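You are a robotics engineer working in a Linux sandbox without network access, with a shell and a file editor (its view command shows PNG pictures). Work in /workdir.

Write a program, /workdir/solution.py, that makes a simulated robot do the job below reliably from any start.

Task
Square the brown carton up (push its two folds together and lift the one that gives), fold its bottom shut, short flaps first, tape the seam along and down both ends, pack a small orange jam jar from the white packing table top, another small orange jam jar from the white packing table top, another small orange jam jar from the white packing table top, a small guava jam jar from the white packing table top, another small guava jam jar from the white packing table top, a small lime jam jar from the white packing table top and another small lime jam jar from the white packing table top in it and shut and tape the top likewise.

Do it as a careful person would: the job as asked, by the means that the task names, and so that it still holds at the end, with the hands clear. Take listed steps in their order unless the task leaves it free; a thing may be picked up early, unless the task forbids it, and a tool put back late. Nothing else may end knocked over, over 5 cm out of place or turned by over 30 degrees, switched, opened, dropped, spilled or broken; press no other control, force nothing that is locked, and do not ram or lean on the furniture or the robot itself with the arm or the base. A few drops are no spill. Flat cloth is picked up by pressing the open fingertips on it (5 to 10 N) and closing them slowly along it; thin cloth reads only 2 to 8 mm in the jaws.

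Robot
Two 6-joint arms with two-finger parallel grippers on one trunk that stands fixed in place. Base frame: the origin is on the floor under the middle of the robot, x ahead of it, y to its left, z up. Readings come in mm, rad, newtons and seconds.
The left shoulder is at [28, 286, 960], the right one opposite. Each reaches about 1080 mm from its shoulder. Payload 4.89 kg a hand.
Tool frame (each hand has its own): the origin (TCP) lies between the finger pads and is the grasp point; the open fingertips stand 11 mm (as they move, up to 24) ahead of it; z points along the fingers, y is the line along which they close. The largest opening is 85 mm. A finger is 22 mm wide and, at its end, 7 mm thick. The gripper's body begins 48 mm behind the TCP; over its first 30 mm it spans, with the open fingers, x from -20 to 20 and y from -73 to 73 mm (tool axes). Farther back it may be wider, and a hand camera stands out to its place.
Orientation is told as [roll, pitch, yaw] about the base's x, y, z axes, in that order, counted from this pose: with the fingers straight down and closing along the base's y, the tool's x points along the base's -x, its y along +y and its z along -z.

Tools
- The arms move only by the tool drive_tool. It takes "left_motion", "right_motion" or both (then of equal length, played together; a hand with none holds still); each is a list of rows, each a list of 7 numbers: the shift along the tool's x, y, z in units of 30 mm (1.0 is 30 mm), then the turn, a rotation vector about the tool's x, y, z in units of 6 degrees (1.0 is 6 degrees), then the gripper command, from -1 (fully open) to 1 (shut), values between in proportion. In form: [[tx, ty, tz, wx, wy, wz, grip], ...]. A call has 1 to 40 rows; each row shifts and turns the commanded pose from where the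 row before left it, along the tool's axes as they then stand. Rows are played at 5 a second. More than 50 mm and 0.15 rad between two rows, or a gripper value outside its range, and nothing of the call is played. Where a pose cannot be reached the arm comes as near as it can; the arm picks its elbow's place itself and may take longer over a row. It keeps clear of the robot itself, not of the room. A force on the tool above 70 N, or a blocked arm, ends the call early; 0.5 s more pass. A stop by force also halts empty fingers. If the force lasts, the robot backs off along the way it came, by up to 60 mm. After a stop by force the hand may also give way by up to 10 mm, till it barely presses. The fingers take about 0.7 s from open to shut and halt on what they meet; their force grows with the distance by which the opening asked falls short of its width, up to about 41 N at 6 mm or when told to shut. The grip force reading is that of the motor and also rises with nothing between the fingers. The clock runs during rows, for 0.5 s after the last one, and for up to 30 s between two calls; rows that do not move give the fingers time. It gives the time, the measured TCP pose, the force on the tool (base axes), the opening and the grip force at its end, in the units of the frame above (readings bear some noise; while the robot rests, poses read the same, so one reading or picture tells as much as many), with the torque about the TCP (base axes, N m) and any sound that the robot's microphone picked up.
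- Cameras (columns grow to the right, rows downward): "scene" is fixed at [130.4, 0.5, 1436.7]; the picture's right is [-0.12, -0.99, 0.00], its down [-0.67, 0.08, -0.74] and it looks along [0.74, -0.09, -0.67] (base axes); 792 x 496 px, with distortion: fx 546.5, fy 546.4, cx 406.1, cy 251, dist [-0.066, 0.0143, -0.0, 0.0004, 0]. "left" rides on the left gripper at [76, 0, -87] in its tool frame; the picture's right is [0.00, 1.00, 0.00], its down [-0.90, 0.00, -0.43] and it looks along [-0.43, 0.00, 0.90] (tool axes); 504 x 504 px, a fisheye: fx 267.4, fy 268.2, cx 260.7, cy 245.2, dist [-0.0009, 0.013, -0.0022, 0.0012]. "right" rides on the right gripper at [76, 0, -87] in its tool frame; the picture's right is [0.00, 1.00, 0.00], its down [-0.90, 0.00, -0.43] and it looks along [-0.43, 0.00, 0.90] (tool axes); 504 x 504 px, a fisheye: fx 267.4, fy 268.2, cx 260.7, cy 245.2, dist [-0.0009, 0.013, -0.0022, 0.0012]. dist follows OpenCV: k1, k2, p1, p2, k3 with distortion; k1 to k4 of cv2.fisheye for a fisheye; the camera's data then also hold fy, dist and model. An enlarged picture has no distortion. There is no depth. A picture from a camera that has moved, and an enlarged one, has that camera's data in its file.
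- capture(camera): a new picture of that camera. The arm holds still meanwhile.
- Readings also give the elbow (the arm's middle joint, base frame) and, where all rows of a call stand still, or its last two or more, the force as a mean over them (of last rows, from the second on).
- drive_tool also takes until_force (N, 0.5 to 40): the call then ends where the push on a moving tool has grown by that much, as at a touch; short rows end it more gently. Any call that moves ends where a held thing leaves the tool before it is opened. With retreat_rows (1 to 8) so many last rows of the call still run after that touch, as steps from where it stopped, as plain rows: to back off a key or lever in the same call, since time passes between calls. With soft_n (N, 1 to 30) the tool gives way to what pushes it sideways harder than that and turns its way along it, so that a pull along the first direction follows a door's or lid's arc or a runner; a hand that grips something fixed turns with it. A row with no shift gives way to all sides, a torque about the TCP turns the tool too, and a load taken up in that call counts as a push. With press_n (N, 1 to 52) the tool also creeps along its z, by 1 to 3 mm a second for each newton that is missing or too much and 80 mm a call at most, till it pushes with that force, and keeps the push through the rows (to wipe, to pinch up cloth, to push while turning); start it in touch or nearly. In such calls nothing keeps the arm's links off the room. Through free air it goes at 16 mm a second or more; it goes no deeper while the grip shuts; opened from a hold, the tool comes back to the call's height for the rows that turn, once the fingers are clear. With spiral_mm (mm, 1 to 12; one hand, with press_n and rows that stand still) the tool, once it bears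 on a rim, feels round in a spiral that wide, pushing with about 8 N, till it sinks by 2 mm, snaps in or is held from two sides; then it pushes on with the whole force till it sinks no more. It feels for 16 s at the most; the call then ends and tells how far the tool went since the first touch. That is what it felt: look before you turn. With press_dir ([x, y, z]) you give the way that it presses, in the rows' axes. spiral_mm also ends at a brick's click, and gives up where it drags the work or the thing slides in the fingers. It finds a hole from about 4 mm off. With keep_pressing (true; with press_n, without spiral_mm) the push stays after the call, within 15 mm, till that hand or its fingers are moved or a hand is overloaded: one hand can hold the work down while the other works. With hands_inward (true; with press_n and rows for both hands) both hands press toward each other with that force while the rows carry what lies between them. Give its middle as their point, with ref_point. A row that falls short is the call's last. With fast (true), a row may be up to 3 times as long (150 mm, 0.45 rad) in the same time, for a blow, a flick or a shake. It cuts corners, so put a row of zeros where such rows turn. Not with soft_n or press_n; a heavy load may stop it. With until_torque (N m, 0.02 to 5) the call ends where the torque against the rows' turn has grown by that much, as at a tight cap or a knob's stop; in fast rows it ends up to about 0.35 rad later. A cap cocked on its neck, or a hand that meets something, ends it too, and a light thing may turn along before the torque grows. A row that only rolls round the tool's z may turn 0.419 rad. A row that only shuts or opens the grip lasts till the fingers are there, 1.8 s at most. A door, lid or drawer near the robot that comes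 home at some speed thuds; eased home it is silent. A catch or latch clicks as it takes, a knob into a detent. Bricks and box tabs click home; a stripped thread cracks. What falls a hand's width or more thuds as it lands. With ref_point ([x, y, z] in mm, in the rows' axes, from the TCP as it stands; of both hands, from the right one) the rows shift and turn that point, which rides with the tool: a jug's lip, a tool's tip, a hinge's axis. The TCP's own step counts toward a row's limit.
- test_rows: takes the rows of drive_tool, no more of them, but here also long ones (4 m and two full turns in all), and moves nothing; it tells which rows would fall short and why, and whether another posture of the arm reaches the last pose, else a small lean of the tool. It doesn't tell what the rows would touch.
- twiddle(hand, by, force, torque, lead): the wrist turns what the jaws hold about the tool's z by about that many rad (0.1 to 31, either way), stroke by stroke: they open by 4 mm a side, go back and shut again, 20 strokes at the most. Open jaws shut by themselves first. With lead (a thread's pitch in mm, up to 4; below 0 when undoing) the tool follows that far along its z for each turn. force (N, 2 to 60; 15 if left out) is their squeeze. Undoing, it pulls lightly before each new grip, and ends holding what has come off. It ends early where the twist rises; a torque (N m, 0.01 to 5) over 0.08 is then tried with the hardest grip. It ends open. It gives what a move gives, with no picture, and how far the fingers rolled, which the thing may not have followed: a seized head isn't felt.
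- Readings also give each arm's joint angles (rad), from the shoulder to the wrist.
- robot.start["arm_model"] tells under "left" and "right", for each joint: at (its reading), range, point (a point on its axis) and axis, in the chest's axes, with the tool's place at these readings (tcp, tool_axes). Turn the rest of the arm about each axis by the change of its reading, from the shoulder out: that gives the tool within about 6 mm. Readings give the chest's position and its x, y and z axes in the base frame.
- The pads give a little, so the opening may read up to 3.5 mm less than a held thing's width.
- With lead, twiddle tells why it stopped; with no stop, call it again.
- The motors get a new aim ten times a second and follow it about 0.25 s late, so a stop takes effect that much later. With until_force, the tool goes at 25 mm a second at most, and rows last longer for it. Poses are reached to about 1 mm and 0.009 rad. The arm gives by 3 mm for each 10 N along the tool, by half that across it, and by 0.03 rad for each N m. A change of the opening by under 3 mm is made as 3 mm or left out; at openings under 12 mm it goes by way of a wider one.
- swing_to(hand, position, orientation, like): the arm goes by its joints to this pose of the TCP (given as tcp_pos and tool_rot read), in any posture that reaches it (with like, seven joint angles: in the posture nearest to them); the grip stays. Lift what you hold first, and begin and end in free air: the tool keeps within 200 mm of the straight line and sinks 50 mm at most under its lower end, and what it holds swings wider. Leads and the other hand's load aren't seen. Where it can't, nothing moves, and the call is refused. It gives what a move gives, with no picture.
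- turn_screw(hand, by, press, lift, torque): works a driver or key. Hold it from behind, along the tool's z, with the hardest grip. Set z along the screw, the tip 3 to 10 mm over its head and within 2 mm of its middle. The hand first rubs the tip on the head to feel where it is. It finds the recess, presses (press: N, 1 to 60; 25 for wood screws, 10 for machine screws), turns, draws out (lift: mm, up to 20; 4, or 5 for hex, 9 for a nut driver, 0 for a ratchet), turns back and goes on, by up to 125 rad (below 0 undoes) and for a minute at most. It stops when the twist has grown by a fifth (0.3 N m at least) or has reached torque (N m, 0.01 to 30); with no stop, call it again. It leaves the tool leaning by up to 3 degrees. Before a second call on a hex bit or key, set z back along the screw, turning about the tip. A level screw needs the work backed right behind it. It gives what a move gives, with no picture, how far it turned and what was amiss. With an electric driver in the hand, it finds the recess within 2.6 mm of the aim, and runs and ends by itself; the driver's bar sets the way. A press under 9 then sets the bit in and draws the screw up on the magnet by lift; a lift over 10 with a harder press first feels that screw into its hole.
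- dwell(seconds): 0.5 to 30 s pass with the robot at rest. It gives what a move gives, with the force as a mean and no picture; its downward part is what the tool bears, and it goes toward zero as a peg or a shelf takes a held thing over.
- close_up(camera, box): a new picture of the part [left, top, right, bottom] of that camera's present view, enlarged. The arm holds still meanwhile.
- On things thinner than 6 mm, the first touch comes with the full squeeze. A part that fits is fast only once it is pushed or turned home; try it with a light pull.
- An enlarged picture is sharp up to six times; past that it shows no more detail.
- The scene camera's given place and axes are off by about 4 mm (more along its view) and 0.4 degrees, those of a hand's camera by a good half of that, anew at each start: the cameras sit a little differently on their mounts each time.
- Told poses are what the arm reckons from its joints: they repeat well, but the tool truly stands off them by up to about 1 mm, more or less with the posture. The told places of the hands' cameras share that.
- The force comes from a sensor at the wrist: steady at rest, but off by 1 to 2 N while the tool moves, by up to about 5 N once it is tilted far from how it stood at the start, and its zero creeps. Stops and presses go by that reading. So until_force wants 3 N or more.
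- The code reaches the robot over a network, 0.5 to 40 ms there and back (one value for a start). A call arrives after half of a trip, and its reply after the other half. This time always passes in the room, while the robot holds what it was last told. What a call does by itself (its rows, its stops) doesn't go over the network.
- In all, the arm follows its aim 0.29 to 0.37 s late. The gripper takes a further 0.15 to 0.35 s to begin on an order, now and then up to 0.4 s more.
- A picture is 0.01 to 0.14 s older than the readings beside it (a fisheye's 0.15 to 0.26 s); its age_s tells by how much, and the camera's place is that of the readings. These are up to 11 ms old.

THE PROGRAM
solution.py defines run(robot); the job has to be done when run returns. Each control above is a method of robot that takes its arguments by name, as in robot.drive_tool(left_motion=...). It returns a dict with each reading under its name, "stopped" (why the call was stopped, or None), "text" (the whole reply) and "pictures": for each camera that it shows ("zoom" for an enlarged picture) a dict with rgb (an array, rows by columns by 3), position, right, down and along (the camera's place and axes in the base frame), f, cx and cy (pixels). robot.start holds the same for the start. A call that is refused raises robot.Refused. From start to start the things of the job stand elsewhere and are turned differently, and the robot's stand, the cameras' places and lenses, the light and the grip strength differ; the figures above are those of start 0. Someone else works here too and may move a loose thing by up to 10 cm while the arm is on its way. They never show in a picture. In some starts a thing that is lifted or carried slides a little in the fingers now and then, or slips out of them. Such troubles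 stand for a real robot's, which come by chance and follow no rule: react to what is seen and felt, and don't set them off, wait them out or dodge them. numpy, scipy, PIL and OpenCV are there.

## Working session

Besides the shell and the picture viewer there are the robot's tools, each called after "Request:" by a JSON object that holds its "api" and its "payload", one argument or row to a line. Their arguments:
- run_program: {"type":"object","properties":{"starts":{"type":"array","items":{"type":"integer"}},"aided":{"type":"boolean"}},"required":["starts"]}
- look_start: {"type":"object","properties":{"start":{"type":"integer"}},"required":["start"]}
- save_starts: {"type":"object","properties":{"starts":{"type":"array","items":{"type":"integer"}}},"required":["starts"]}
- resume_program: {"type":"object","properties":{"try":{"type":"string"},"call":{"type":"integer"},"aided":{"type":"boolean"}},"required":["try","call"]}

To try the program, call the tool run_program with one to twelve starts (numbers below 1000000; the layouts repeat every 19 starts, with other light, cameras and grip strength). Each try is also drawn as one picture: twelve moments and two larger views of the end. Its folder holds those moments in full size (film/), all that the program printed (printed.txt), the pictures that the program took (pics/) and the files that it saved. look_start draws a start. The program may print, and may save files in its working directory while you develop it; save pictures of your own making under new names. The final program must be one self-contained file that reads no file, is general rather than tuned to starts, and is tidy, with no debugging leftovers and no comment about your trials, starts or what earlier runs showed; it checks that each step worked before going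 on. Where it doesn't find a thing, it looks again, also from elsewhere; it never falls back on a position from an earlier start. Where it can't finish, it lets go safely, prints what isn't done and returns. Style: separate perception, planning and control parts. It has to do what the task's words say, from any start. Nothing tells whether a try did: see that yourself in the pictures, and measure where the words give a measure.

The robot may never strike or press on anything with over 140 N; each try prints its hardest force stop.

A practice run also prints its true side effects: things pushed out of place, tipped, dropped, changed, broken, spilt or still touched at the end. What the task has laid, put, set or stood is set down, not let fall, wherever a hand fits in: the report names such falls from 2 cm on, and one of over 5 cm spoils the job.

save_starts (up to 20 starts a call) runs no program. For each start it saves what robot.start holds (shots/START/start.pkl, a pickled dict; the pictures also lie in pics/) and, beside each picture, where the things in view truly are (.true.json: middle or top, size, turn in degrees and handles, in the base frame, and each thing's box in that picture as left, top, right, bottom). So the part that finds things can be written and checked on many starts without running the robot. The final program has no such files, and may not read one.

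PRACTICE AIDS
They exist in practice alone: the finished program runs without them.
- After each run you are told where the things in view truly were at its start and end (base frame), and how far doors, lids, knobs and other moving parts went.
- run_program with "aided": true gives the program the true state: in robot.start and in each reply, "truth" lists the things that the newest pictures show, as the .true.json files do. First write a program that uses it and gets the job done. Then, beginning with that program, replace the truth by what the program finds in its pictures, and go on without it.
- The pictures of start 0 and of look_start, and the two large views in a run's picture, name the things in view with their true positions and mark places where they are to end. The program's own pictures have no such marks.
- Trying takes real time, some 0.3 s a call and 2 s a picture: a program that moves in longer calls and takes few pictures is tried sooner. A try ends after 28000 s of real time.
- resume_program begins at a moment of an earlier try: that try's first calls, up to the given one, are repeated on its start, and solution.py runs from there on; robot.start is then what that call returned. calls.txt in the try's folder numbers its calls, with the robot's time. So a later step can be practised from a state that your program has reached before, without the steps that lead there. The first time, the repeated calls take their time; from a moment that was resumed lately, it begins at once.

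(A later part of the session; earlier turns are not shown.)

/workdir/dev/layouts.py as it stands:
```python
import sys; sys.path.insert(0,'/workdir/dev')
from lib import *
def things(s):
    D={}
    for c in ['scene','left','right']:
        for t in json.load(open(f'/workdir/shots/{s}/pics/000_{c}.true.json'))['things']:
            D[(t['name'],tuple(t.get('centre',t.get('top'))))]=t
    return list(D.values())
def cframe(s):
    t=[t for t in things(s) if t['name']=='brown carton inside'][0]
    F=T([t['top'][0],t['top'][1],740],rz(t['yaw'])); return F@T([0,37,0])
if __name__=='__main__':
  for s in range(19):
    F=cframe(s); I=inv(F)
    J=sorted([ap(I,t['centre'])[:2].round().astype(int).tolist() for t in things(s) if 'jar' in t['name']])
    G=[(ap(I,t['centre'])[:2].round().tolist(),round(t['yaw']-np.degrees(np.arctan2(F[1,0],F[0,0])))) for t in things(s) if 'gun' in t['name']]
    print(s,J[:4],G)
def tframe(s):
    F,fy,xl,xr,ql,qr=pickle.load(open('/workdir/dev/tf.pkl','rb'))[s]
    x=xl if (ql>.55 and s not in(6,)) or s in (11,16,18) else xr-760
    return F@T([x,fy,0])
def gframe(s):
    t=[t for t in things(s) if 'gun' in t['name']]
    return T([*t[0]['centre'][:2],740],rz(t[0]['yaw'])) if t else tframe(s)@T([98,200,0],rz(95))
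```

```bash
cd /workdir && for s in 28 53 41 35; do echo "--- $s"; grep -E '^(RETRY|TROUBLE|CRASH|FAULT|==)|tape v|gun in hand|loose|sounded|carton' runs/054_start$s/log.txt | cut -c1-220 | tail -42; done; cat dev/devkit.py
```

```text
--- 28
== 0 find the things @call 0 t=0
== 1 square the carton up @call 18 t=41
   plan slide the carton l gun 49
   carton v13 q0.96 [299.7 143.4  -5.8] moved [ 1.9 -1.4  0.2] c2.0 [-0.2 -0.1  0.   0.4] | err [-1.8 -0.9  0.1] max 2.3 bw=178 lw=2
   plan square the carton l gun 6
   carton v18 q0.99 [412.3 132.5  -5.9] moved [-1.9  0.6 -0. ] c84.9 [ 0.9  1.3 -1.3  0.1] | err [-0.4 -0.7  0. ] max 1.4 bw=96 lw=84 rw=84
== 2 stand the carton bottom up @call 50 t=101
   plan stand the carton l self 17
FAULT flap
RETRY the left hand has lost what it held ['stand:179', 'drop:79']
   carton v23 q0.95 [0.95, 0.25, 0.27, 0.54, 0.53] [417.4 142.2  -3.3] moved [ 4.1 10.2  2.5] c83.7 [ 0.6  0.5 -9.9 -0.6] | err [-0.8 -0.6 -0.6] max 1.6 bw=96 lw=84 rw=84
   plan stand the carton l self 15
   carton v27 q0.91 [398.4 138.3 105.7] moved [0.7 1.5 0.5] c88.4 [ 0.5  0.7  0.9 -1. ] | err [ 0.5  0.2 -0.4] max 0.8 bw=92 lw=88 rw=88
== 3 fold the bottom shut and tape it @call 78 t=176
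   carton v31 q0.88 [399.1 141.6 106.7] moved [ 2.9 -1.6  0.9] c90.0 [97.  97.   1.4 -2.1] | err [ 0.3 -1.5 -0.4] max 1.9 lbf=104 rbf=103
   carton v32 q0.82 [405.9 143.7 106.8] moved [ 0.2 -7.1  0.1] c89.7 [90.  90.  90.1 90. ] | err [ 0.3 -2.6 -0.4] max 3.0 fbf=88
FAULT gun
RETRY the left hand has lost what it held ['close:197', 'take_gun:253', 'drop:79']
   carton v36 q0.69 [0.61, 0.37, 0.69, 0.53, 0.56] [421.4 143.6 110.9] moved [ -1.1 -23.7   5.1] c89.6 [ 72.6  70.6 -12.4  54.8] | err [ 0.4  0.  -0.4] max 1.1 bbf=51 fbf=51 lbf=87 rbf=87
   carton v41 q0.46 [464.1  76.5 114.1] moved [-77.9 -15.9   3.2] c89.0 [ 97.   97.  -11.6  54.8] | err [-22.3  13.9  -0.4] max 78.4 bbf=53
   carton v42 q0.53 [430.3 146.  116.4] moved [-0.9 -9.1  5.6] c90.0 [97.  97.  -8.5 55.5] | err [-33.6  -0.9  -0.4] max 34.2 bbf=53
   carton v43 q0.43 [427.6  43.7  93.3] moved [-90.4  47.9 -23.1] c92.1 [90.  90.  90.2 89.8] | err [-52.  -23.   -0.4] max 132.6 
   carton v44 q0.49 [432.  153.3 119.4] moved [ 5.8 -4.8  3. ] c85.7 [90.  90.  89.8 90. ] | err [-28.1  -3.7  -0.4] max 29.8 
   carton v45 q0.38 [429.5 151.  117.1] moved [ 4.9 -1.6  0.6] c87.3 [90. 90. 90. 90.] | err [-28.8  -1.7  -0.4] max 31.2 
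RETRY the carton is not found as it should be ['close:195', 'fold:228', 'observe:117']
   carton v48 q0.89 [0.53, 0.42, 0.36, 0.41, 0.89] [431.4 176.6 120.9] moved [ 27.3 -21.1  10. ] c89.8 [89.3 89.8 91.5 91.2] | err [ 0.2 -0.6 -0.4] max 1.0 bbf=52 fbf=52 lbf=87 rbf=87
   carton v49 q0.91 [432.2 176.4 120.5] moved [-0.6 -0.6 -0.4] c89.7 [90.  90.  90.1 90.1] | err [-0.2 -2.7 -0.4] max 4.0 
RETRY there is no room to tape ['close:198', 'lay_tape:291', 'begin:76', 'choose:30']
   gun in hand True [-1.5 -0.1  2.1] [-0.4 10.1 -0.3]
   carton v55 q0.92 [0.92, 0.88, 0.86, 0.88, 0.92] [443.6 176.4 124.2] moved [-5.8 -9.8  3.7] c89.2 [90.  89.5 91.1 81.4] | err [ 0.9 -0.9 -0.4] max 1.7 bbf=52 fbf=52 lbf=87 rbf=87
RETRY there is no room to fold the right flap ['close:195', 'fold:225', 'begin:76', 'choose:30']
   carton v58 q0.92 [0.88, 0.85, 0.92, 0.92, 0.88] [436.6 170.5 124.5] moved [-1.   9.1  0.3] c89.1 [80.8 75.9 40.3 53.9] | err [-0.1  0.8 -0.4] max 1.4 bbf=52 fbf=52 lbf=87 rbf=87
   carton v59 q0.91 [438.3 171.3 123.4] moved [-0.3 -1.9 -1.1] c90.1 [90.  90.  90.2 90.2] | err [-0.1 -3.6 -0.4] max 5.3 
TROUBLE there is no room to tape ['persist:39', 'close:198', 'lay_tape:291', 'begin:76', 'choose:30']
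--- 53
== 0 find the things @call 0 t=0
== 1 square the carton up @call 18 t=43
   plan square the carton r jars 8
   carton v13 q0.90 [403.6 156.9  24.4] moved [-3.1 -0.7 -0.1] c85.2 [ 0.7  1.8 -1.1  0.2] | err [ 0.1 -0.6  0.4] max 1.2 bw=95 lw=85 rw=85
== 2 stand the carton bottom up @call 38 t=90
   plan stand the carton l self 28
FAULT flap
RETRY the left hand has lost what it held ['stand:179', 'drop:79']
   carton v18 q0.96 [0.96, 0.32, 0.45, 0.5, 0.53] [409.8 162.7  21.2] moved [ 8.   2.7 -3.2] c82.7 [ 0.   1.2 -8.7 -0.4] | err [ 0.  -0.4 -0.2] max 0.8 bw=97 lw=83 rw=83
   plan stand the carton l self 13
   carton v22 q0.90 [441.5 129.9 101. ] moved [  0.  -11.6   5.7] c82.9 [0.8 0.5 0.5 1.2] | err [-0.1 -0.  -0.4] max 0.9 bw=97 lw=83 rw=83
== 3 fold the bottom shut and tape it @call 68 t=174
   carton v26 q0.79 [441.5 133.7 101.3] moved [ 3.8 -0.7  0.3] c89.2 [97.  97.  -0.6 -0.9] | err [ 0.4 -1.2 -0.4] max 2.8 lbf=103 rbf=104
   carton v27 q0.97 [441.2 133.4 101.2] moved [-0.3  0.3 -0.1] c90.0 [90. 90. 90. 90.] | err [ 0.  -1.5 -0.4] max 2.2 bbf=87
FAULT gun
RETRY the left hand has lost what it held ['close:197', 'take_gun:253', 'drop:79']
   carton v31 q0.57 [0.47, 0.41, 0.38, 0.57, 0.37] [484.2  64.5 108.6] moved [-72.3 -29.4   7.6] c85.0 [75.6 76.3 44.6 49.6] | err [-71.8  -0.   -0.4] max 78.7 bbf=50 fbf=51 lbf=87 rbf=87
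   carton v33 q0.46 [485.6  66.8 109. ] moved [ 1.7 -2.1  0.4] c88.2 [90.  90.  89.9 90. ] | err [-70.   -4.7  -0.4] max 72.3 bbf=88
   carton v34 q0.41 [482.1  67.  109.4] moved [3.1 1.2 0.8] c89.1 [90.  90.  89.9 90. ] | err [-68.6  -0.8  -0.4] max 69.1 bbf=88
   carton v35 q0.40 [483.   65.1 109.6] moved [1.  0.9 1. ] c88.2 [90.  90.  90.1 90. ] | err [-70.7  -0.9  -0.4] max 72.1 bbf=88
RETRY the carton is not found as it should be ['close:195', 'fold:228', 'observe:117']
   carton v38 q0.45 [0.4, 0.44, 0.39, 0.4, 0.45] [511.4  41.2 114.6] moved [-30.7 -18.4   6. ] c87.6 [90.1 90.  85.6 93.3] | err [-18.5 -17.5  -0.4] max 98.1 bbf=51 fbf=51 lbf=87 rbf=87
   carton v40 q0.43 [0.38, 0.42, 0.43, 0.41, 0.39] [509.2  50.1 115.9] moved [-21.6 -19.1   7.3] c89.9 [61.5 80.2 48.5 50.9] | err [-8.8 18.8 -0.4] max 89.1 bbf=51 fbf=51 lbf=87 rbf=87
   carton v42 q0.54 [0.34, 0.39, 0.54, 0.54, 0.34] [490.   87.6 114.2] moved [ 20.  -12.9   5.6] c85.5 [75.  80.  48.5 49.9] | err [-46.8   0.4  -0.4] max 52.1 bbf=51 fbf=51 lbf=87 rbf=87
   carton v43 q0.49 [490.3  91.8 114.1] moved [ 3.8 -2.  -0.1] c88.9 [90.  90.  90.  89.9] | err [-42.9  -4.9  -0.4] max 44.4 bbf=88
   carton v44 q0.44 [558.7  16.3 142.7] moved [-93.2 -33.5  28.6] c88.7 [90.  90.  89.8 90. ] | err [-33.4  35.   -0.4] max 153.7 bbf=88
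   carton v45 q0.40 [536.5 -28.3 137.3] moved [-124.8    5.    23.2] c87.4 [90.  90.  89.8 90.1] | err [-50.   69.6  -0.4] max 186.0 bbf=88
RETRY the carton is not found as it should be ['close:195', 'fold:228', 'observe:117']
   carton v48 q0.48 [0.38, 0.41, 0.44, 0.48, 0.48] [608.1  -6.6 139.6] moved [-134.2  -69.2   25.4] c85.6 [90.  90.  85.7 96.3] | err [-76.8  24.4  -0.4] max 186.9 bbf=51 fbf=51 lbf=87 rbf=87
   carton v50 q0.63 [0.34, 0.32, 0.63, 0.63, 0.37] [506.9  93.5 120.4] moved [ -1.5 -17.9   6.2] c89.9 [80.1 74.3 49.4 49. ] | err [-43.9  -0.6  -0.4] max 44.2 bbf=51 fbf=51 lbf=87 rbf=87
   carton v51 q0.43 [556.9  29.5 136.9] moved [-80.5 -10.8  16.5] c88.8 [90.  90.  90.  90.1] | err [-42.4  40.5  -0.4] max 130.0 bbf=88
   carton v52 q0.41 [543.1 -39.3 143.5] moved [-132.9   36.    23.1] c89.4 [90. 90. 90. 90.] | err [-96.2  64.2  -0.4] max 200.0 bbf=88
   carton v53 q0.43 [561.  -23.3 137.1] moved [-128.1   12.5   16.7] c88.7 [90.  90.  89.9 90. ] | err [-54.9  59.4  -0.4] max 181.1 bbf=88
RETRY the carton is not found as it should be ['close:195', 'fold:228', 'observe:117']
   carton v56 q0.93 [0.88, 0.89, 0.92, 0.93, 0.88] [497.1 132.9 126.7] moved [ 39.  -11.4   6.4] c90.2 [79.8 80.1 51.  53.5] | err [ 0.5 -0.5 -0.4] max 1.1 bbf=51 fbf=51 lbf=87 rbf=87
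TROUBLE there is no room to fold the right flap ['persist:39', 'close:195', 'fold:225', 'begin:76', 'choose:30']
--- 41
   carton v63 q0.85 [450.2  98.6  94.9] moved [-1.8 -1.4  0.6] c89.3 [90.  90.  87.9 89.8] | err [-1.9 -0.8  0.3] max 2.8 
   tape v65 True 86 73 71 79 76 75 71 73 73 75 72 71 73 73 69 71 78 48 47 44 16 15 15
== 4 turn the carton over @call 259 t=544
   plan carry the carton r reach 10
   carton v70 q0.87 [430.6 142.   69.8] moved [ 1.2 -0.2 -0.5] c89.0 [90.  90.  89.8 90.2] | err [  1.3  14.4 -16. ] max 86.3 
   plan carry the carton r jars 4
   carton v75 q0.87 [341.3 128.6  94.9] moved [-0.4 -1.3 -0.4] c89.7 [ 1.5 -0.4  0.8  1.4] | err [-1.   0.1  0. ] max 2.0 
== 5 open the top flaps @call 287 t=603
   carton v80 q0.87 [342.  128.4  94.8] moved [-0.3 -0.7 -0.1] c90.0 [-51.8 -56.8   1.1   1.3] | err [-0.  -0.5  0. ] max 2.2 ltf=-53 rtf=-52
   carton v85 q0.85 [342.8 129.1  94.6] moved [ 0.6 -0.9 -0.2] c90.1 [-51.8 -56.1 -49.8 -52.2] | err [ 1.  -1.1  0. ] max 2.3 btf=-52 ftf=-51 ltf=-53 rtf=-52
== 6 pack jar 1 (orange) @call 309 t=637
FAULT lie
RETRY the right hand has lost what it held ['pack:368', 'take_jar:406', 'pick:421', 'drop:79']
   carton v89 q0.87 [342.6 128.9  94.6] moved [-0.1  0.3  0. ] c90.2 [-51.7 -55.4 -49.5 -52. ] | err [ 0.8 -0.5  0. ] max 1.1 btf=-52 ftf=-51 ltf=-53 rtf=-52
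   loose v90 (array([578.9,  57.5,  21.5]), array([1. , 0.2, 0. ]))
   loose v91 (array([578.9,  59.3,  21.5]), array([1. , 0.2, 0. ]))
   loose v92 (array([615.2,  26.4,  21.5]), array([-0.6,  0.8,  0. ]))
   loose v93 (array([613.9,  29.3,  21.5]), array([-0.5,  0.8,  0. ]))
   carton v95 q0.86 [342.2 128.5  94.5] moved [-0.4  0.4 -0.2] c90.2 [-51.  -53.5 -50.3 -51.7] | err [ 0.4 -0.2  0. ] max 0.9 btf=-52 ftf=-51 ltf=-53 rtf=-52
== 7 pack jar 2 (orange) @call 376 t=751
   carton v99 q0.81 [341.9 128.9  94.4] moved [ 0.4  0.3 -0. ] c90.2 [-51.7 -51.8 -47.5 -51.8] | err [0.7 0.1 0. ] max 1.4 btf=-52 ftf=-51 ltf=-53 rtf=-52
== 8 pack jar 3 (orange) @call 396 t=779
   carton v103 q0.92 [341.3 128.7  94.5] moved [-0.1  0.6  0. ] c90.4 [-49.5 -52.6 -47.6 -51.6] | err [0.6 0.7 0. ] max 1.6 btf=-52 ftf=-51 ltf=-53 rtf=-52
== 9 pack jar 4 (guava) @call 417 t=816
   carton v108 q0.89 [341.3 128.6  94.5] moved [-0.1  0.   0. ] c90.4 [-48.8 -51.7 -47.3 -51.7] | err [0.5 0.7 0. ] max 1.5 btf=-52 ftf=-51 ltf=-53 rtf=-52
== 10 pack jar 5 (guava) @call 452 t=886
   plan set a jar aside r carton 44
   carton v113 q0.85 [341.3 128.8  94.5] moved [ 0.2  0.  -0. ] c90.3 [-48.3 -51.4 -46.7 -51.5] | err [0.7 0.7 0. ] max 1.7 btf=-52 ftf=-51 ltf=-53 rtf=-52
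== 11 pack jar 6 (lime) @call 486 t=934
   carton v118 q0.83 [341.2 128.8  94.4] moved [-0.   0.1 -0. ] c90.4 [-48.2 -51.6 -47.  -51.4] | err [0.7 0.8 0. ] max 1.8 btf=-52 ftf=-51 ltf=-53 rtf=-52
== 12 pack jar 7 (lime) @call 520 t=981
   carton v123 q0.85 [341.3 128.9  94.5] moved [ 0.1 -0.1  0.1] c90.3 [-48.3 -51.3 -46.7 -51.5] | err [0.8 0.7 0. ] max 1.7 btf=-52 ftf=-51 ltf=-53 rtf=-52
== 13 fold the top shut and tape it @call 554 t=1030
   carton v129 q0.81 [341.7 128.3  94.5] moved [-0.6 -0.3 -0. ] c90.1 [ 97.   97.  -47.6 -51.9] | err [0.2 0.3 0. ] max 1.1 btf=-52 ftf=-51 ltf=104 rtf=104
   carton v130 q1.00 [342.  128.4  94.7] moved [ 0.  -0.3  0.2] c89.9 [90. 90. 90. 90.] | err [ 0.1 -0.1  0. ] max 0.5 
   gun in hand True [-0.3 -0.4 -0.2] [-0.  19.  -0.3]
   sounded True
   gun in hand True [-0.3 -0.1 -0.9] [ 0.   2.3 -0.1]
   carton v136 q0.85 [342.5 130.7  94.7] moved [ 2.3 -0.6  0.1] c89.8 [90.  90.  88.2 89.2] | err [-0.3 -0.4  0. ] max 2.3 
   tape v138 True 74 73 74 72 76 75 76 79 77 79 72 75 70 73 70 71 74 58 54 59 17 17 16
== 14 leave the tape gun in its place @call 620 t=1164
== END 15 @call 620
--- 35
RETRY the left hand has lost what it held ['close:197', 'take_gun:253', 'drop:79']
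   carton v36 q0.88 [0.87, 0.56, 0.76, 0.88, 0.87] [311.  198.2 116. ] moved [ -2.3 -30.    7.9] c89.8 [74.6 81.6 48.6 51.2] | err [-2.  -2.  -0.1] max 9.8 bbf=51 fbf=51 lbf=87 rbf=87
   carton v38 q0.84 [308.7 197.2 116.9] moved [0.1 2.4 0.9] c88.9 [90.  90.  90.2 90. ] | err [ 0.1  0.  -0.1] max 0.9 
   gun in hand True [-6.9  0.   1.8] [-0.7  8.8 -0.2]
   sounded True
   gun in hand True [-3.9 -0.5  0.9] [-0.2  9.8 -0.2]
   carton v44 q0.91 [310.1 200.  117. ] moved [ 1.9 -2.5  0.1] c90.1 [90.  90.  87.6 87.9] | err [-0.2 -0.2 -0.1] max 0.7 
   tape v46 True 56 54 59 62 60 62 62 64 68 70 72 71 71 72 70 68 67 71 74 75 48 44 45
RETRY the tape does not run from end to end ['close:209']
   carton v49 q0.91 [0.91, 0.74, 0.79, 0.78, 0.91] [310.3 200.2 117.1] moved [ 2.2 -0.3  1.2] c90.0 [82.1 90.  87.2 87.3] | err [-0.1 -0.4 -0.1] max 0.7 
   carton v50 q0.86 [310.7 199.9 117.4] moved [-0.5 -0.2  0.3] c89.4 [90. 90. 90. 90.] | err [-0.2  0.3 -0.1] max 0.8 ftf=2
   gun in hand True [-0.5 -0.4  4.1] [ 0.1  6.8 -0.1]
   sounded True
   gun in hand True [-4.5  0.2  1.2] [-0.4 14.8 -0.2]
   carton v56 q0.89 [311.3 201.2 117.4] moved [ 0.9 -1.2  0. ] c90.0 [90.  90.  87.4 87.7] | err [ 0.1 -0.1 -0.1] max 0.5 ftf=2
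   tape v58 True 54 55 57 60 61 62 62 66 68 69 70 73 71 72 70 68 70 67 70 72 44 39 38
== 4 turn the carton over @call 236 t=484
   plan carry the carton l gun 17
   carton v63 q0.92 [280.2 141.3 114.6] moved [-2.   0.7 -0.4] c90.2 [90.  90.  89.9 90.2] | err [ -1.4  -3.1 -16.3] max 67.1 ftf=2
   plan carry the carton r leaflet 6
   carton v68 q0.95 [279.9 188.6 119.7] moved [-1.   0.6 -0.3] c89.8 [0.7 1.4 1.2 1. ] | err [ 0.   0.7 -0.4] max 1.3 
== 5 open the top flaps @call 264 t=549
   carton v73 q0.86 [281.9 186.2 119.7] moved [-3.1 -0.6 -0. ] c90.2 [-53.3 -53.6   2.    0.9] | err [-0.7  0.2 -0.4] max 3.5 ltf=-51 rtf=-54
   carton v78 q0.84 [282.2 186.6 119.5] moved [ 0.3 -0.4 -0.2] c90.0 [-53.9 -53.4 -51.9 -51.3] | err [ 0.5 -0.1 -0.4] max 0.9 btf=-51 ftf=-52 ltf=-51 rtf=-54
== 6 pack jar 1 (orange) @call 286 t=584
FAULT lie
RETRY the right hand has lost what it held ['pack:368', 'take_jar:406', 'pick:421', 'drop:79']
   carton v82 q0.85 [281.8 186.3 119.4] moved [-0.1  0.5 -0.1] c89.8 [-53.9 -53.9 -52.  -50.8] | err [ 0.3  0.3 -0.4] max 0.6 btf=-51 ftf=-52 ltf=-51 rtf=-54
   loose v83 (array([678.3,  71. ,   0. ]), array([0., 0., 1.]))
   carton v87 q0.82 [281.7 185.  119.4] moved [-1.1  0.8 -0.1] c89.9 [-54.4 -53.8 -49.8 -50.3] | err [-0.7  1.1 -0.4] max 1.6 btf=-51 ftf=-52 ltf=-51 rtf=-54
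== 7 pack jar 2 (orange) @call 328 t=648
   carton v91 q0.85 [282.6 185.4 118.9] moved [-0.1 -1.1 -0.4] c89.8 [-53.7 -54.1 -51.  -50.8] | err [-0.9  0.1 -0.4] max 1.5 btf=-51 ftf=-52 ltf=-51 rtf=-54
== 8 pack jar 3 (orange) @call 348 t=678
RETRY no orange jar could be taken ['pack:368', 'take_jar:410']
   carton v110 q0.84 [282.3 185.9 119.7] moved [ 0.7 -0.   0.8] c89.9 [-51.9 -52.3 -51.9 -51.4] | err [-0.2  0.1 -0.4] max 0.8 btf=-51 ftf=-52 ltf=-51 rtf=-54
RETRY no orange jar could be taken ['pack:368', 'take_jar:410']
   carton v127 q0.84 [282.3 185.9 119.8] moved [-0.1  0.1  0.1] c89.7 [-51.9 -52.  -52.3 -51.6] | err [-0.3  0.1 -0.4] max 1.0 btf=-51 ftf=-52 ltf=-51 rtf=-54
RETRY no orange jar could be taken ['pack:368', 'take_jar:410']
   carton v144 q0.85 [282.1 186.1 119.7] moved [ 0.3  0.1 -0.1] c89.9 [-52.  -52.1 -52.3 -51.5] | err [ 0.   0.2 -0.4] max 0.9 btf=-51 ftf=-52 ltf=-51 rtf=-54
RETRY no orange jar could be taken ['pack:368', 'take_jar:410']
   carton v161 q0.84 [282.3 186.  119.6] moved [-0.1 -0.2 -0.1] c90.0 [-52.  -52.1 -52.4 -51.6] | err [-0.1  0.  -0.4] max 0.7 btf=-51 ftf=-52 ltf=-51 rtf=-54
TROUBLE no orange jar could be taken ['persist:39', 'pack:368', 'take_jar:410']
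"""dev helpers on top of the final parts (exec'd after them)"""
import sys,os,pickle,glob,json,builtins
< truncated lines 161-204 >
..."{h[0].upper()} p{s.pose(h)[:3,3]} f{s.force(h)} g{s.gap(h):.1f}" for h in HANDS],*[LIB.short(l) for l in r['text'].split('\n') if not l.startswith(('time','chest','left_','right_','left joints','right joints'))]); s.tag=''
        s.hist[s.n]=(dict(s.command),dict(s.opening),s.frame,dict(s.mem)); pickle.dump(s.hist,open('state2.pkl','wb'))
    def drive(s,*a,**k):
        try: return Hands.drive(s,*a,**k)
        finally: s.say()
    def grip(s,*a,**k): Hands.grip(s,*a,**k); s.tag='grip'; s.say()
    def play(s,plan,*names):
        t=False
        for name,paths,pace in plan.strokes[1:]:
            if name in names or not names: s.tag=name; t=s.move(paths,**pace)
        return t
    def resume(s,run,n):
        H=pickle.load(open(glob.glob(f'/workdir/runs/{run:03d}_*')[0]+'/state2.pkl','rb')); s.hist={k:v for k,v in H.items() if k<=n}
        c,o,s.frame,m=s.hist[max(s.hist)]; s.command,s.opening,s.mem=dict(c),dict(o),dict(m); s.n=n
    def zoom(s,start,p,rad):
        c=pickle.load(open(f'/workdir/shots/{start}/start.pkl','rb'))['pictures']['scene']; pb=apply(s.frame,p); uv=LIB.project(c,pb); k=rad*c['f']/np.linalg.norm(pb-c['position']); kx=k*1.6
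        s.call('close_up',camera='scene',box=[int(max(0,uv[0]-kx)),int(max(0,uv[1]-k)),int(min(792,uv[0]+kx)),int(min(496,uv[1]+k))]); s.angles()
    F=property(lambda s:s.frame); body=LIB.Rig.body; angles=LIB.Rig.angles; show=LIB.Rig.show
    def thing(s,name): return [t for t in s.truth if t['name']==name]
    def place(s):
        t=s.thing('brown carton')[0]; c=apply(inv(s.frame),t['centre']); return c,t['yaw']-heading(s.frame),t['tilt']
    def end(s): s.call('close_up',camera='left',box=[240,470,270,500])
def draw(view,pieces,ok=None,scale=2,crop=None,gain=1.2,im=None):
    if im is None: im=cv2.resize(np.clip(view.rgb*gain,0,255).astype(np.uint8),None,fx=scale,fy=scale,interpolation=cv2.INTER_CUBIC)
    uv=(view.project(pieces.mean(1))+.5)*scale-.5
    for i,p in enumerate(uv):
        if ok is not None and np.isnan(ok[i]): continue
        cv2.circle(im,tuple(np.round(p*16).astype(int).clip(-99999,99999).tolist()),22,(0,255,255) if ok is None else (0,255,0) if ok[i] else (255,0,255),-1,cv2.LINE_AA,4)
    if crop: im=im[crop[1]*scale:crop[3]*scale,crop[0]*scale:crop[2]*scale]
    return im
def sheet(ims,cols,out='/workdir/view/m.png',width=None):
    from PIL import Image
    if width: ims=[cv2.resize(i,(width,int(i.shape[0]*width/i.shape[1])),interpolation=cv2.INTER_AREA) for i in ims]
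    h=max(i.shape[0] for i in ims); w=max(i.shape[1] for i in ims); rows=-(-len(ims)//cols); M=np.zeros((rows*h,cols*w,3),np.uint8)
    for k,i in enumerate(ims): M[k//cols*h:k//cols*h+i.shape[0],k%cols*w:k%cols*w+i.shape[1]]=i
    Image.fromarray(M).save(out)
# ---- full-job development: logs errors against the truth, saves views and step states
import time as _time
class DevScene(Scene):
    def view(s,camera,picture=None):
        v=Scene.view(s,camera); g=s.hands
        for t in g.truth or []: s.T[t['name'] if 'jar' not in t['name'] else (t['name'],tuple(t['centre']))]=t
        p=picture or g.last['pictures'][camera]; k=len(glob.glob('v_*.npz'))+s.first
        v.id=k; np.savez_compressed(f'v_{k:03d}.npz',meta=np.array(dict(cam=camera,call=g.n,frame=g.frame,white=s.whites[camera],mount=s.mounts[camera],p={a:b for a,b in p.items() if a!='rgb'},truth=g.truth,carton=s.carton and dataclasses.asdict(s.carton),gun=s.gun,jars=s.jars,leaflet=s.leaflet,tools={h:g.pose(h) for h in HANDS}),object),rgb=p['rgb'],hidden=v.kinds==HIDDEN)
        return v
    def see_carton(s,views,guesses,loose):
        F=[find_carton(views,g,loose) for g in guesses]; k=int(np.argmax([f[1] for f in F])); c,sure=F[k]; expected=guesses[k]
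        if sure>=s.SURE: s.update(carton=c)
        pickle.dump((dataclasses.asdict(expected),loose,[v.id for v in views],s.T),open(f'c_{views[-1].id:03d}.pkl','wb'))
        log(f'   carton v{views[-1].id} q{sure:.2f}',*([[round(f[1],2) for f in F]] if len(F)>1 else []),numbers(c.place),'moved',numbers(inv(expected.place)@c.place),f'c{c.corner:.1f}',vec(*c.upper),'|',carton_error(c,s.T,s.hands.frame)); s.T={}
        return sure>=s.SURE
    def see_loose_jar(s,view,near,reach):
        f=Scene.see_loose_jar(s,view,near,reach); log(f'   loose v{view.id}',None if f is None else (f[:3,3],f[:3,2])); return f
    def survey(s,views,loose):
        d=Scene.survey(s,views,loose); I=inv(s.hands.frame)
        log('   survey',d,'frame',s.hands.frame[:3,3],f'{heading(s.hands.frame):.1f}','leaflet',numbers(s.leaflet),'flat',numbers(s.carton.place),carton_error(s.carton,s.T,s.hands.frame),'gun',s.gun_error())
        return d
    def shows_jar(s,view,foot):
        J=find_jars(view,foot[:2]-16,foot[:2]+16,foot[2]); log(f'   lid v{view.id}',[(k,p-foot) for k,p in J]); return bool(J)
    def calibrate(s,views,doubts):
        r=Scene.calibrate(s,views,doubts); log('   mounts',*[f'{c} {M[:3,3]} {np.round(np.degrees(rotvec(M[:3,:3]))*100)}' for c,M in s.mounts.items()]); return r
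    def carton_stayed(s,views):
        c,sure=fit_carton(views,s.carton,(1,2,2,2,2)); r=Scene.carton_stayed(s,views); log(f'   stayed v{views[-1].id} {r} q{sure:.2f} d{apart(c.place,s.carton.place):.1f}'); return r
    def find_table(s,views):
        f,sure=find_table(views); log(f'   table q{sure:.2f}',numbers(s.hands.frame@f))
        if sure>=s.SURE: s.reframe(f,views)
        return sure>=s.SURE
    def gun_error(s):
        t=s.T.get('red tape gun'); return t and numbers(inv(pose(t['centre'],rz(t['yaw'])))@s.hands.frame@s.gun)
    def see_gun(s,views,*a):
        r=Scene.see_gun(s,views,*a); log(f'   gun v{views[-1].id}',r,*([] if s.gun is None else [numbers(s.gun),'err',s.gun_error()])); return r
    def see_jars(s,views):
        n=len(s.jars); old=[p for _,p in s.jars]; seen=Scene.see_jars(s,views); J=[(t['name'].split()[1],apply(inv(s.hands.frame),t['centre'])) for t in s.hands.truth or [] if 'jar' in t['name']]+[(t['name'].split()[1],apply(inv(s.hands.frame),t['centre'])) for k,t in s.T.items() if type(k)==tuple]
        e=[min([np.linalg.norm((p-q)[:2]) for kk,q in J if kk==k],default=-1) for k,p in seen]
        if len(s.jars)!=n or max(e,default=0)>4 or len(views)==1 and s.verbose: log(f'   jars v{views[-1].id} {n}->{len(s.jars)} seen',' '.join(f'{k[0]}{x:.0f}' for (k,_),x in zip(seen,e)))
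        return seen
def carton_error(c,T,frame):
    W={k:apply(inv(c.middle),apply(inv(frame),T[n]['centre'])) for k,n in dict(f='brown carton',b='brown carton back wall',l='brown carton left wall',r='brown carton right wall').items() if n in T}
    M=[apply(inv(c.middle),f[:3,3]) for f,_ in c.panels()[::3]]; E=[min((m-w for m in M),key=np.linalg.norm) for w in W.values()]
    A=' '.join(f"{''.join(w[0] for w in n.split()[2:])}={t['now']:.0f}" for n,t in sorted((n,t) for n,t in T.items() if 'now' in t) if min(abs(t['now']),abs(t['now']-90))>1.5)
    return f'err {np.mean(E,0) if E else None} max {max(map(np.linalg.norm,E),default=0):.1f} {A}'
class DevHands(Dev):
    moved=HANDS; faults=[]
    def play(s,plan,*names):
        def fault(k,h,poses):
            s.faults.remove(k); log('FAULT',k); s.move({h:poses},speed=60); s.grip({h:64},3); s.drop(h)
        if names==('lift',) and 'right' in s.held and 'lie' in s.faults: fault('lie','right',[shift(z=15)@s.aim('right'),shift(z=15)@s.aim('right')@turn(ry(-50))])
        if names==('lift',) and 'left' in s.held and 'gun' in s.faults: fault('gun','left',[shift(z=22)@s.aim('left')@turn(rz(12))])
        if names==('turn','set') and 'flap' in s.faults: fault('flap','left',[p['left'] for n,p,_ in plan.strokes if n=='turn'][0][:3])
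        return Dev.play(s,plan,*names)
    def call(s,c,**k):
        s.last=Dev.call(s,c,**k)
        if c=='test_rows' and 'short' in s.last['text']: log('   TEST',s.last['text'][:200])
        if c=='drive_tool': s.moved=[h for h in HANDS if h+'_motion' in k]
        return s.last
    def say(s):
        r=s.reply; extra=[LIB.short(l) for l in r['text'].split('\n') if not l.startswith(('time','chest','left_','right_')) and 'joints allow' not in l]
        I=lambda v:','.join(f'{x:.0f}' for x in v)
        line=f"[{s.n}] {s.tag} "+' '.join(f"{h[0].upper()} {I(s.pose(h)[:3,3])} f{I(s.force(h))} g{s.gap(h):.0f}" for h in HANDS if h in s.moved or np.linalg.norm(s.force(h))>7)+' '+' '.join(extra); s.tag=''
        log(line)
class DevJob(Job):
    def __init__(s,robot,resume=None,faults=''):
        Job.__init__(s,DevHands(robot)); s.faults=s.hands.faults=faults.split(','); s.done=0; s.states={}; s.holder=None
        s.scene.__class__=DevScene; s.scene.T={}; s.scene.first=0; s.scene.verbose=True
        choose=s.mover.choose
        def logged(plans,what,busy=False):
            p=choose(plans,what,busy); log('   plan',what,why(s.room,p)); return p
        s.mover.choose=logged
        if resume:
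            H=pickle.load(open(rundir(resume[0])+'/steps.pkl','rb')); s.states={k:v for k,v in H.items() if k<=resume[1]}; st=H[resume[1]]; g=s.hands
            g.n=resume[1]; g.command,g.opening,g.frame=st['hands']; s.room.place_robot(g.chest()); s.scene.whites=st['whites']; s.scene.mounts=st.get('mounts',s.scene.mounts); s.done=st['done']-('more' not in st and st['done']>=5); s.scene.first=st['first']
            s.scene.update(**{**st['things'],'carton':Carton(**st['things']['carton'])}); s.__dict__.update(st.get('more',{}))
    def report(s,e):
        import traceback
        log('RETRY',str(e)[:110],[f'{f.name}:{f.lineno}' for f in traceback.extract_tb(e.__traceback__)[1:] if 'src' in f.filename][:4]); s.scene.view('scene')
    def lay_tape(s,*a):
        r=Job.lay_tape(s,*a); log('   sounded',r)
        if 'strip' in s.faults: s.faults.remove('strip'); return False
        return r
    def measure_gun(s):
        g=s.grip; r=Job.measure_gun(s); d=inv(g)@s.grip; log('   gun in hand',r,d[:3,3],np.degrees(rotvec(d[:3,:3]))); return r
    def save(s):
        g,c=s.hands,s.scene
        s.states[g.n]=dict(hands=(dict(g.command),dict(g.opening),g.frame),whites=c.whites,mounts=c.mounts,done=s.done,first=c.first+len(glob.glob('v_*.npz')),more=dict(gun_home=s.gun_home),things=dict(leaflet=c.leaflet,gun=c.gun,jars=list(c.jars),carton=dataclasses.asdict(c.carton)))
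        pickle.dump(s.states,open('steps.pkl','wb'))
    def go(s,until=99):
        import traceback
        try:
            for name,step in s.steps()[s.done:until]:
                log(f'== {s.done} {name} @call {s.hands.n} t={s.hands.reply["time"]:.0f}'); s.persist(step); s.done+=1; s.save()
            log(f'== END {s.done} @call {s.hands.n}')
        except Trouble as e: log('TROUBLE',str(e)[:150],[f'{f.name}:{f.lineno}' for f in traceback.extract_tb(e.__traceback__)[1:] if 'src' in f.filename]); s.scene.view('scene')
        except Exception: log('CRASH',traceback.format_exc()[-900:])
        s.hands.end()
def load_view(run,k,frame=None):
    Z=np.load(rundir(run)+f'/v_{k:03d}.npz',allow_pickle=True); m=Z['meta'].item()
    v=View(m['cam'],{**m['p'],'rgb':Z['rgb']},m['frame'] if frame is None else frame,m['white']).changed(mount=m.get('mount',np.eye(4))); v.kinds[Z['hidden']]=HIDDEN; v.meta=m; v.id=k; return v

def run_views(d,calibrated=True):
    """all views of a run folder in its last frame, with its last mounts"""
    H=pickle.load(open(d+'/steps.pkl','rb')); st=H[max(H)]; V=[]
    for f in sorted(glob.glob(d+'/v_*.npz')):
        Z=np.load(f,allow_pickle=True); m=Z['meta'].item(); v=View(m['cam'],{**m['p'],'rgb':Z['rgb']},st['hands'][2],m['white'])
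        if calibrated and 'mounts' in st: v=v.changed(mount=st['mounts'][m['cam']])
        v.kinds[Z['hidden']]=HIDDEN; v.meta=m; v.id=int(f[-7:-4]); V.append(v)
    return V,st
CAPS=['b0','b1','upper','elb','fore','w1','w2','w3','knuck','cam','box','f1','f2','h0','h1','h2']
def where(room,plan,name,place=None):
    out=[]; names=[plan.strokes[0][0]]+[n for n,p,_ in plan.strokes[1:] for _ in range(max(map(len,p.values())))]
    for h,P in plan.frames.items():
        A=room.arms[h]; q,b=A.joints(P if place is None else place@P); e,r=A.capsules(q,plan.gaps[h],plan.held.get(h,())); r=r+room.padding(r)
        pts=e[:,:,:1]+room.ALONG*(e[:,:,1:]-e[:,:,:1])
        for i,s in enumerate(room.solids[name]):
            d=(s.distance(pts).min(-1)-r)[:,4:]; k=np.unravel_index(d.argmin(),d.shape); out.append((d.min(),f'{h[0]} {name}{i} {names[k[0]]}:{k[0]} {CAPS[k[1]+4]} {d.min():.0f}'))
    return min(out)[1]

_fj,_st,_fl=find_jar_in_hand,shows_tape,fit_lid
def find_jar_in_hand(view,tool,grip):
    g,q=_fj(view,tool,grip); d=inv(grip)@g; log(f'   jar in hand v{getattr(view,"id",0)} q{q:.2f}',d[:3,3],np.degrees(rotvec(d[:3,:3]))); return g,q
def shows_tape(views,top):
    r=_st(views,top); log(f'   tape v{views[-1].id}',r,' '.join('-' if np.isnan(c) else f'{c*100:.0f}' for c in tape_contrast(views,top))); return r

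def room_of(run,k):
    m=load_view(run,k).meta; room=Room(inv(m['frame'])@shift(0,0,960)); sc=Scene.__new__(Scene); sc.room=room
    sc.update(leaflet=m['leaflet'],gun=m['gun'],jars=m['jars'],carton=Carton(**m['carton'])); return room,sc,m
def pair_why(room,plan,q,place=None):
    (h,)=plan.gaps; A=room.arms; P=plan.frames[h]; a,ra=A[h].capsules(A[h].joints(P if place is None else place@P)[0],plan.gaps[h],plan.held.get(h,())); b,rb=A[OTHER[h]].capsules(q[None],85)
    d=segment_gap(a[:,:,None,0],a[:,:,None,1],b[:,None,:,0],b[:,None,:,1])-(ra+room.padding(ra))[:,None]-rb-room.padding(rb); k=np.unravel_index(d.argmin(),d.shape)
    return f'{d.min():.0f}@{k[0]}:{CAPS[k[1]]}/{CAPS[k[2]]}'

class PicRun:
    """views of an unaided run, from its pics/ folder (hand poses from the cameras' data)"""
    def __init__(s,run):
        s.d=rundir(run); s.files=sorted(glob.glob(s.d+'/pics/*.png')); s.start=int(s.d.split('start')[-1])
        s.whites={f.split('_')[-1][:-4]:white_tint(s.pic(f)) for f in s.files if '/000_' in f}
    def pic(s,f):
        p=json.load(open(f[:-4]+'.json')); p['rgb']=cv2.imread(f)[...,::-1].copy(); return p
    def tool(s,f):
        p=json.load(open(f[:-4]+'.json')); C=pose(p['position'],np.c_[p['right'],p['down'],p['along']])
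        return C@inv(pose((76,0,-87),np.c_[[0,1,0],unit([-.9,0,-.43]),unit([-.43,0,.9])]))
    def ids(s): return [(int(os.path.basename(f)[:3]),f.split('_')[-1][:-4]) for f in s.files]
    def view(s,k,frame,cam=None,gap=85,mount=np.eye(4)):
        f=[f for f in s.files if os.path.basename(f).startswith(f'{k:03d}_{cam or ""}')][0]; cam=f.split('_')[-1][:-4]
        v=View(cam,s.pic(f),frame,s.whites[cam]).changed(mount=mount); room=Room(inv(frame)@shift(0,0,960))
        for h,arm in room.arms.items():
            g=[g for g in s.files if g.endswith(h+'.png') and abs(int(os.path.basename(g)[:3])-k)<=1]
            if not g: continue
            ends,radii=arm.capsules(arm.joints([inv(frame)@s.tool(g[-1])])[0],gap); parts=[8,11,12] if h==cam else slice(None)
            v=v.without(zip(ends[0,parts],radii[parts]+(4 if h==cam else 8)))
        v.id=k; return v
```

```bash
cd /workdir && cat src/p4b_layout.py
```

```text
# ----------------------------------------------------------------------------
# Planning: where on the table each stage takes place
# ----------------------------------------------------------------------------

def roomiest(choices, stages, enough=12.0):
    """The first choice that leaves every stage enough margin, else about the one whose tightest stage has the most.

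    The stages that have ruled out most choices for their time are tried first."""
    choice, most = None, -30.0
    spent, ruled = np.arange(len(stages)) * 1e-6, np.ones(len(stages))
    for candidate in choices:
        least = np.inf
        for i in np.argsort(spent / ruled):
            spent[i] -= time.process_time()
            least = min(least, stages[i](candidate))
            spent[i] += time.process_time()
            if least < min(most + 1.5, enough):
                ruled[i] += 1
                break
        else:
            choice, most = candidate, least
            if most >= enough:
                break
    return choice, most


def apart(a, b):
    """How unlike two places on the table are, in mm; a degree counts as two."""
    return np.linalg.norm(a[:2, 3] - b[:2, 3]) + 2 * abs(wrap(heading(a) - heading(b)))


class Layout:
    """Places are frames on the table under the carton's middle, with x along the seam and away from the robot."""

    def __init__(self, room):
        self.room = room

    def places(self, angle, jars=()):
        """Places along the table's front: first those before the robot, off these jars, with the seam at this angle to its gaze."""
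        found = []
        for turned, u, back in itertools.product(range(-50, 31, 10), range(220, 521, 30), (0, 20, 45, 70, 95, 120)):
            direction = heading(self.room.chest) + angle + turned
            v = np.abs(rz(direction)[1, :2]) @ OUTSIDE - 6 + back
            aside = apply(inv(self.room.chest), (u, v, 0))[1]
            crowding = max([270 - np.linalg.norm(jar - (u, v, 0)) for jar in jars] + [0])
            found.append((abs(turned) * 3 + abs(aside) / 2 + abs(back - 20) + 2 * crowding, pose((u, v, 0), rz(direction))))
        return [place for _, place in sorted(found, key=lambda f: f[0])]

    def place_for(self, stages, enough, jars=()):
        """The first place that leaves these stages enough margin, else the best one, made better in small steps."""
        def borne(place):
            return apply(place, BOX_OUTLINE)[:, 1].min() + 20

        stages = [borne, *stages]
        place, margin = roomiest(self.places(60, jars), stages, enough)
        for size in (12, 8, 5):
            if place is not None and margin < enough:
                steps = sorted(itertools.product((0, -size, size), repeat=3), key=np.linalg.norm)
                place, margin = roomiest([shift(u, v) @ place @ turn(rz(a / 3)) for u, v, a in steps], stages, enough)
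        return place, margin

    def stage(self, plans, *gone):
        plans, room = list(plans), self.room.without('carton', *gone)
        return lambda place: room.best(plans, place)[1]

    def closing(self, carton, opened, gun, *gone):
        """The stages of folding and taping the upper end of this carton, which stands at the origin."""
        room = self.room.without('carton', *gone)
        short, left, right = (list(plans(carton.top, opened)) for plans in (short_flap_plans, left_flap_plans, right_flap_plans))
        tapings = [(gun_plan(gun, grip), tape_plans(carton.top, grip)) for grip in GUN_GRIPS]
        bare, hold, joins = room.without(*room.solids), right[0].until('hold'), [tapes[0].until('join') for _, tapes in tapings]

        def alone(place):
            return max(min(room.without('gun').margin(tape, place) for tape in tapes) for _, tapes in tapings)

        def past_holder(place):
            held = room.resting(hold, place)
            return max(bare.margin(join, place, held) for join in joins)

        def in_turns(place):
            press, first = room.best(left, place, room.resting(room.best(short, place)[0].until('bridge'), place))
            holder, second = room.best(right, place, room.resting(press.until('press'), place))
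            beside = room.including(carton=carton.but(place=place, upper=SHUT).solids())
            return min(first, second, max(self.taping(beside, holder, *taping, place) for taping in tapings))

        return [lambda place: self.room.clearance(apply(place, BOX_OUTLINE + (0, 0, FLAP_END))) - 5, alone, past_holder,
                *[self.stage(plans, *gone) for plans in (right, left, short)], in_turns]

    @staticmethod
    def taping(room, holder, pick, tapes, place=np.eye(4)):
        """The margin of the left hand, from taking the gun to the cut, while the right one holds the flaps."""
        on, aside = (room.resting(holder.until(name), place) for name in ('hold', 'aside'))
        bare = room.without(*room.solids)
        between = [bare.margin(part, place, resting) for tape in tapes for part, resting in ((tape.until('join'), on), (tape, aside))]
        return min(*between, room.margin(pick, others=on) + 3,
                   *[room.without('gun').margin(tape, place) for tape in tapes])

    def gun_grip(self, top, gun, holder):
        """The firmest grip on the gun that leaves room to tape."""
        return max(GUN_GRIPS, key=lambda grip: min(6, self.taping(self.room, holder, gun_plan(gun, grip), tape_plans(top, grip))))

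    def holding(self, pitch):
        return [self.stage(Carry(np.eye(4), np.eye(4), (pitch, pitch)).plans(h)) for h in HANDS]

    def picking(self, carton, jar):
        """The stage of taking the jar at this place while the open carton stands near."""
        room = self.room.without('carton', 'jars')
        plans = [plan for plan in pick_plans(jar, JAR_LEANS) if room.margin(plan) > 7]
        bare = room.without(*room.solids)
        return lambda place: bare.including(carton=carton.but(place=place).solids()).best(plans)[1] if plans else Room.AMPLE

    def bottom_place(self, lying, corner, gun):
        """Where to fold and tape the bottom of the squared carton."""
        stages = [*self.closing(Carton(np.eye(4)), 0, gun), *self.holding(0), lambda place: self.standing(lying, place, corner)[1]]
        return self.place_for(stages, 10.0)

    def top_place(self, gun, jars):
        """Where to pack the carton and to fold and tape its top."""
        carton = Carton(np.eye(4), upper=(-SPREAD_REST,) * 4, lower=SHUT)
        spreads = [self.stage(spread_plans(carton.top, pair)) for pair in SPREAD_PAIRS]
        packs = [self.stage(pack_plans(carton.top, slot), 'jars') for slot in JAR_SLOTS]
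        picks = [self.picking(carton, jar) for jar in jars]
        stages = [*self.closing(carton, SPREAD_REST, gun, 'jars'), *spreads, *self.holding(180), *packs, *picks]
        return self.place_for(stages, 7.0, jars)

    def standing(self, lying, place, corner):
        """The best way to stand the carton at place, either way round, and its margin."""
        choices = [(plan, goal) for goal in (place, place @ turn(rz(180))) for plan in stand_plans(lying, goal, corner)]

        @functools.cache
        def swept(i):
            return self.room.clearance(np.vstack([apply(M, TUBE_OUTLINE) for M in stand_way(lying, choices[i][1])[1:]]))

        half = len(choices) // 2
        best, margin = roomiest(range(len(choices)), [lambda i: swept(i // half * half), lambda i: self.room.margin(choices[i][0]),
                                                      lambda i: self.room.parking(choices[i][0])[1]], Room.AMPLE)
        return choices[best or 0][0], margin

    def squaring_place(self, flat):
        """Where to square the flat carton; it stays if there is room."""
        def borne(goal):
            return apply(goal, [(-LONG / 2, -50, 0), (LONG / 2 + WIDE, -50, 0)])[:, 1].min() + 10

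        def free(goal):
            return min((self.room.clearance(apply(blend(flat, goal, s), FLAT_OUTLINE)) + 8) / s - 8 for s in (0.2, 0.4, 0.7, 1))

        def slid(goal):
            return Room.AMPLE if goal is flat else self.room.best(slide_plans(flat, goal))[1]

        def pinched(goal):
            return max(min(self.room.parking(plan, goal)[1], self.room.without('carton').margin(plan, goal)) for plan in pinches)

        def midway(v, angle):
            row = [pose((u, v, 0), rz(angle)) for u in range(250, 411, 4)]
            return max(row, key=lambda goal: min(self.room.clearance(apply(goal, FOLD_FINGERS)), 18) - apart(flat, goal) / 200)

        squared = Carton(shift(square_shift(90)), None, 85)
        pinches = [plan.until('reach') for plan in stand_plans(squared.lying, np.eye(4))]
        goals = [flat] + sorted((midway(v, a) for v in range(70, 231, 15) for a in range(-30, 31, 6)), key=lambda g: apart(flat, g))
        return roomiest(goals, [borne, free, self.stage(square_plans(np.eye(4))), slid, pinched], 4.0)

    def carrying(self, carry):
        """The plan of both hands for one lift, and its margin."""
        plan = Plan.beside(*[self.room.best(carry.plans(h))[0] for h in HANDS])
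        return plan, min(self.room.clearance(carry.swept()), self.room.margin(plan))

    def turning(self, start, pitch, goal):
        """The next lift on the way from start, at this pitch, to upright at goal; it passes a place with room to tip."""
        def lifts(between, way):
            stops = [(start, 0), (between, 0), (between, way), (between, 2 * way), (goal, 2 * way)]
            return [Carry(a, b, (p, q)) for (a, p), (b, q) in zip(stops, stops[1:])]

        def margin(carry):
            swept = self.room.clearance(carry.swept())
            return swept if swept < -20 else self.carrying(carry)[1]

        if abs(pitch) == 180:
            return Carry(start, goal, (pitch, pitch))
        if pitch:
            near = [start] + sorted(self.places(25), key=lambda place: apart(start, place))[:40]
            choices = [Carry(start, place, (pitch, 2 * pitch)) for place in [goal] + near]
            return roomiest(choices, [margin], min(2.0, margin(Carry(goal, goal, (180, 180))) - 3))[0]
        choices = (lifts(*c) for c in itertools.product([start] + self.places(25), (-90, 90)))
        enough = min(5.0, margin(Carry(start, start, (0, 0))), margin(Carry(goal, goal, (180, 180)))) - 2
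        steps, least = roomiest(choices, [lambda steps, i=i: margin(steps[i]) for i in (2, 1, 0, 3)], enough)
        if steps is None:
            return None
        direct = Carry(start, steps[1].goal, steps[1].pitches)
        return direct if margin(direct) > min(least, enough) - 1 or steps[0].goal is start else steps[0]

    def jar_spot(self, grip, near):
        """Plans to put the held jar on a free spot: standing if the grip allows it, else lying with its lid to the hand.

        It can be taken from straight above there, or so that it can be stood up."""
        stands = grip[2, 2] < -0.5

        def feet(spot):
            return [pose(spot, rz(angle)) @ (np.eye(4) if stands else JAR_LYING) for angle in range(0, 360, 30)]

        def putting(spot):
            chosen = [foot for foot in feet(spot) if stands or self.room.best(lying_pick_plans(foot, RIGHTING))[1] > 3]
            return put_plans(chosen, grip, 75, ('table',))

        solids = list(itertools.chain(*self.room.without('table').solids.values()))
        spots = sorted(grid(range(420, 721, 30), range(50, 291, 30), 0), key=lambda p: np.linalg.norm(p - near))
        spot, _ = roomiest(spots, [lambda p: min(solid.distance(p + 26 * UP) for solid in solids) - 55,
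                                   lambda p: self.room.best(pick_plans(p, (0,)))[1], lambda p: self.room.best(putting(p))[1]], 7.0)
        if spot is None:
            raise Trouble('there is no free spot for a jar')
        return putting(spot)

    def easiest_pick(self, places, others, first):
        """Of the jars at these places, the one that the hand takes with the least lean, and its plan."""
        best = None, None, -np.inf
        ways = [(lean, False) for lean in JAR_LEANS] + [(lean, True) for lean in (30, -30, 45, -45, 60, -60)]
        for (lean, backward), place in itertools.product(ways, places):
            room = self.room.including(jars=jar_solids([other for other in others if other is not place]))
            plan, margin = room.best(pick_plans(place, [lean], first, backward))
            if margin > best[2] + 1:
                best = place, plan, margin
            if best[2] > 3:
                break
        return best
```

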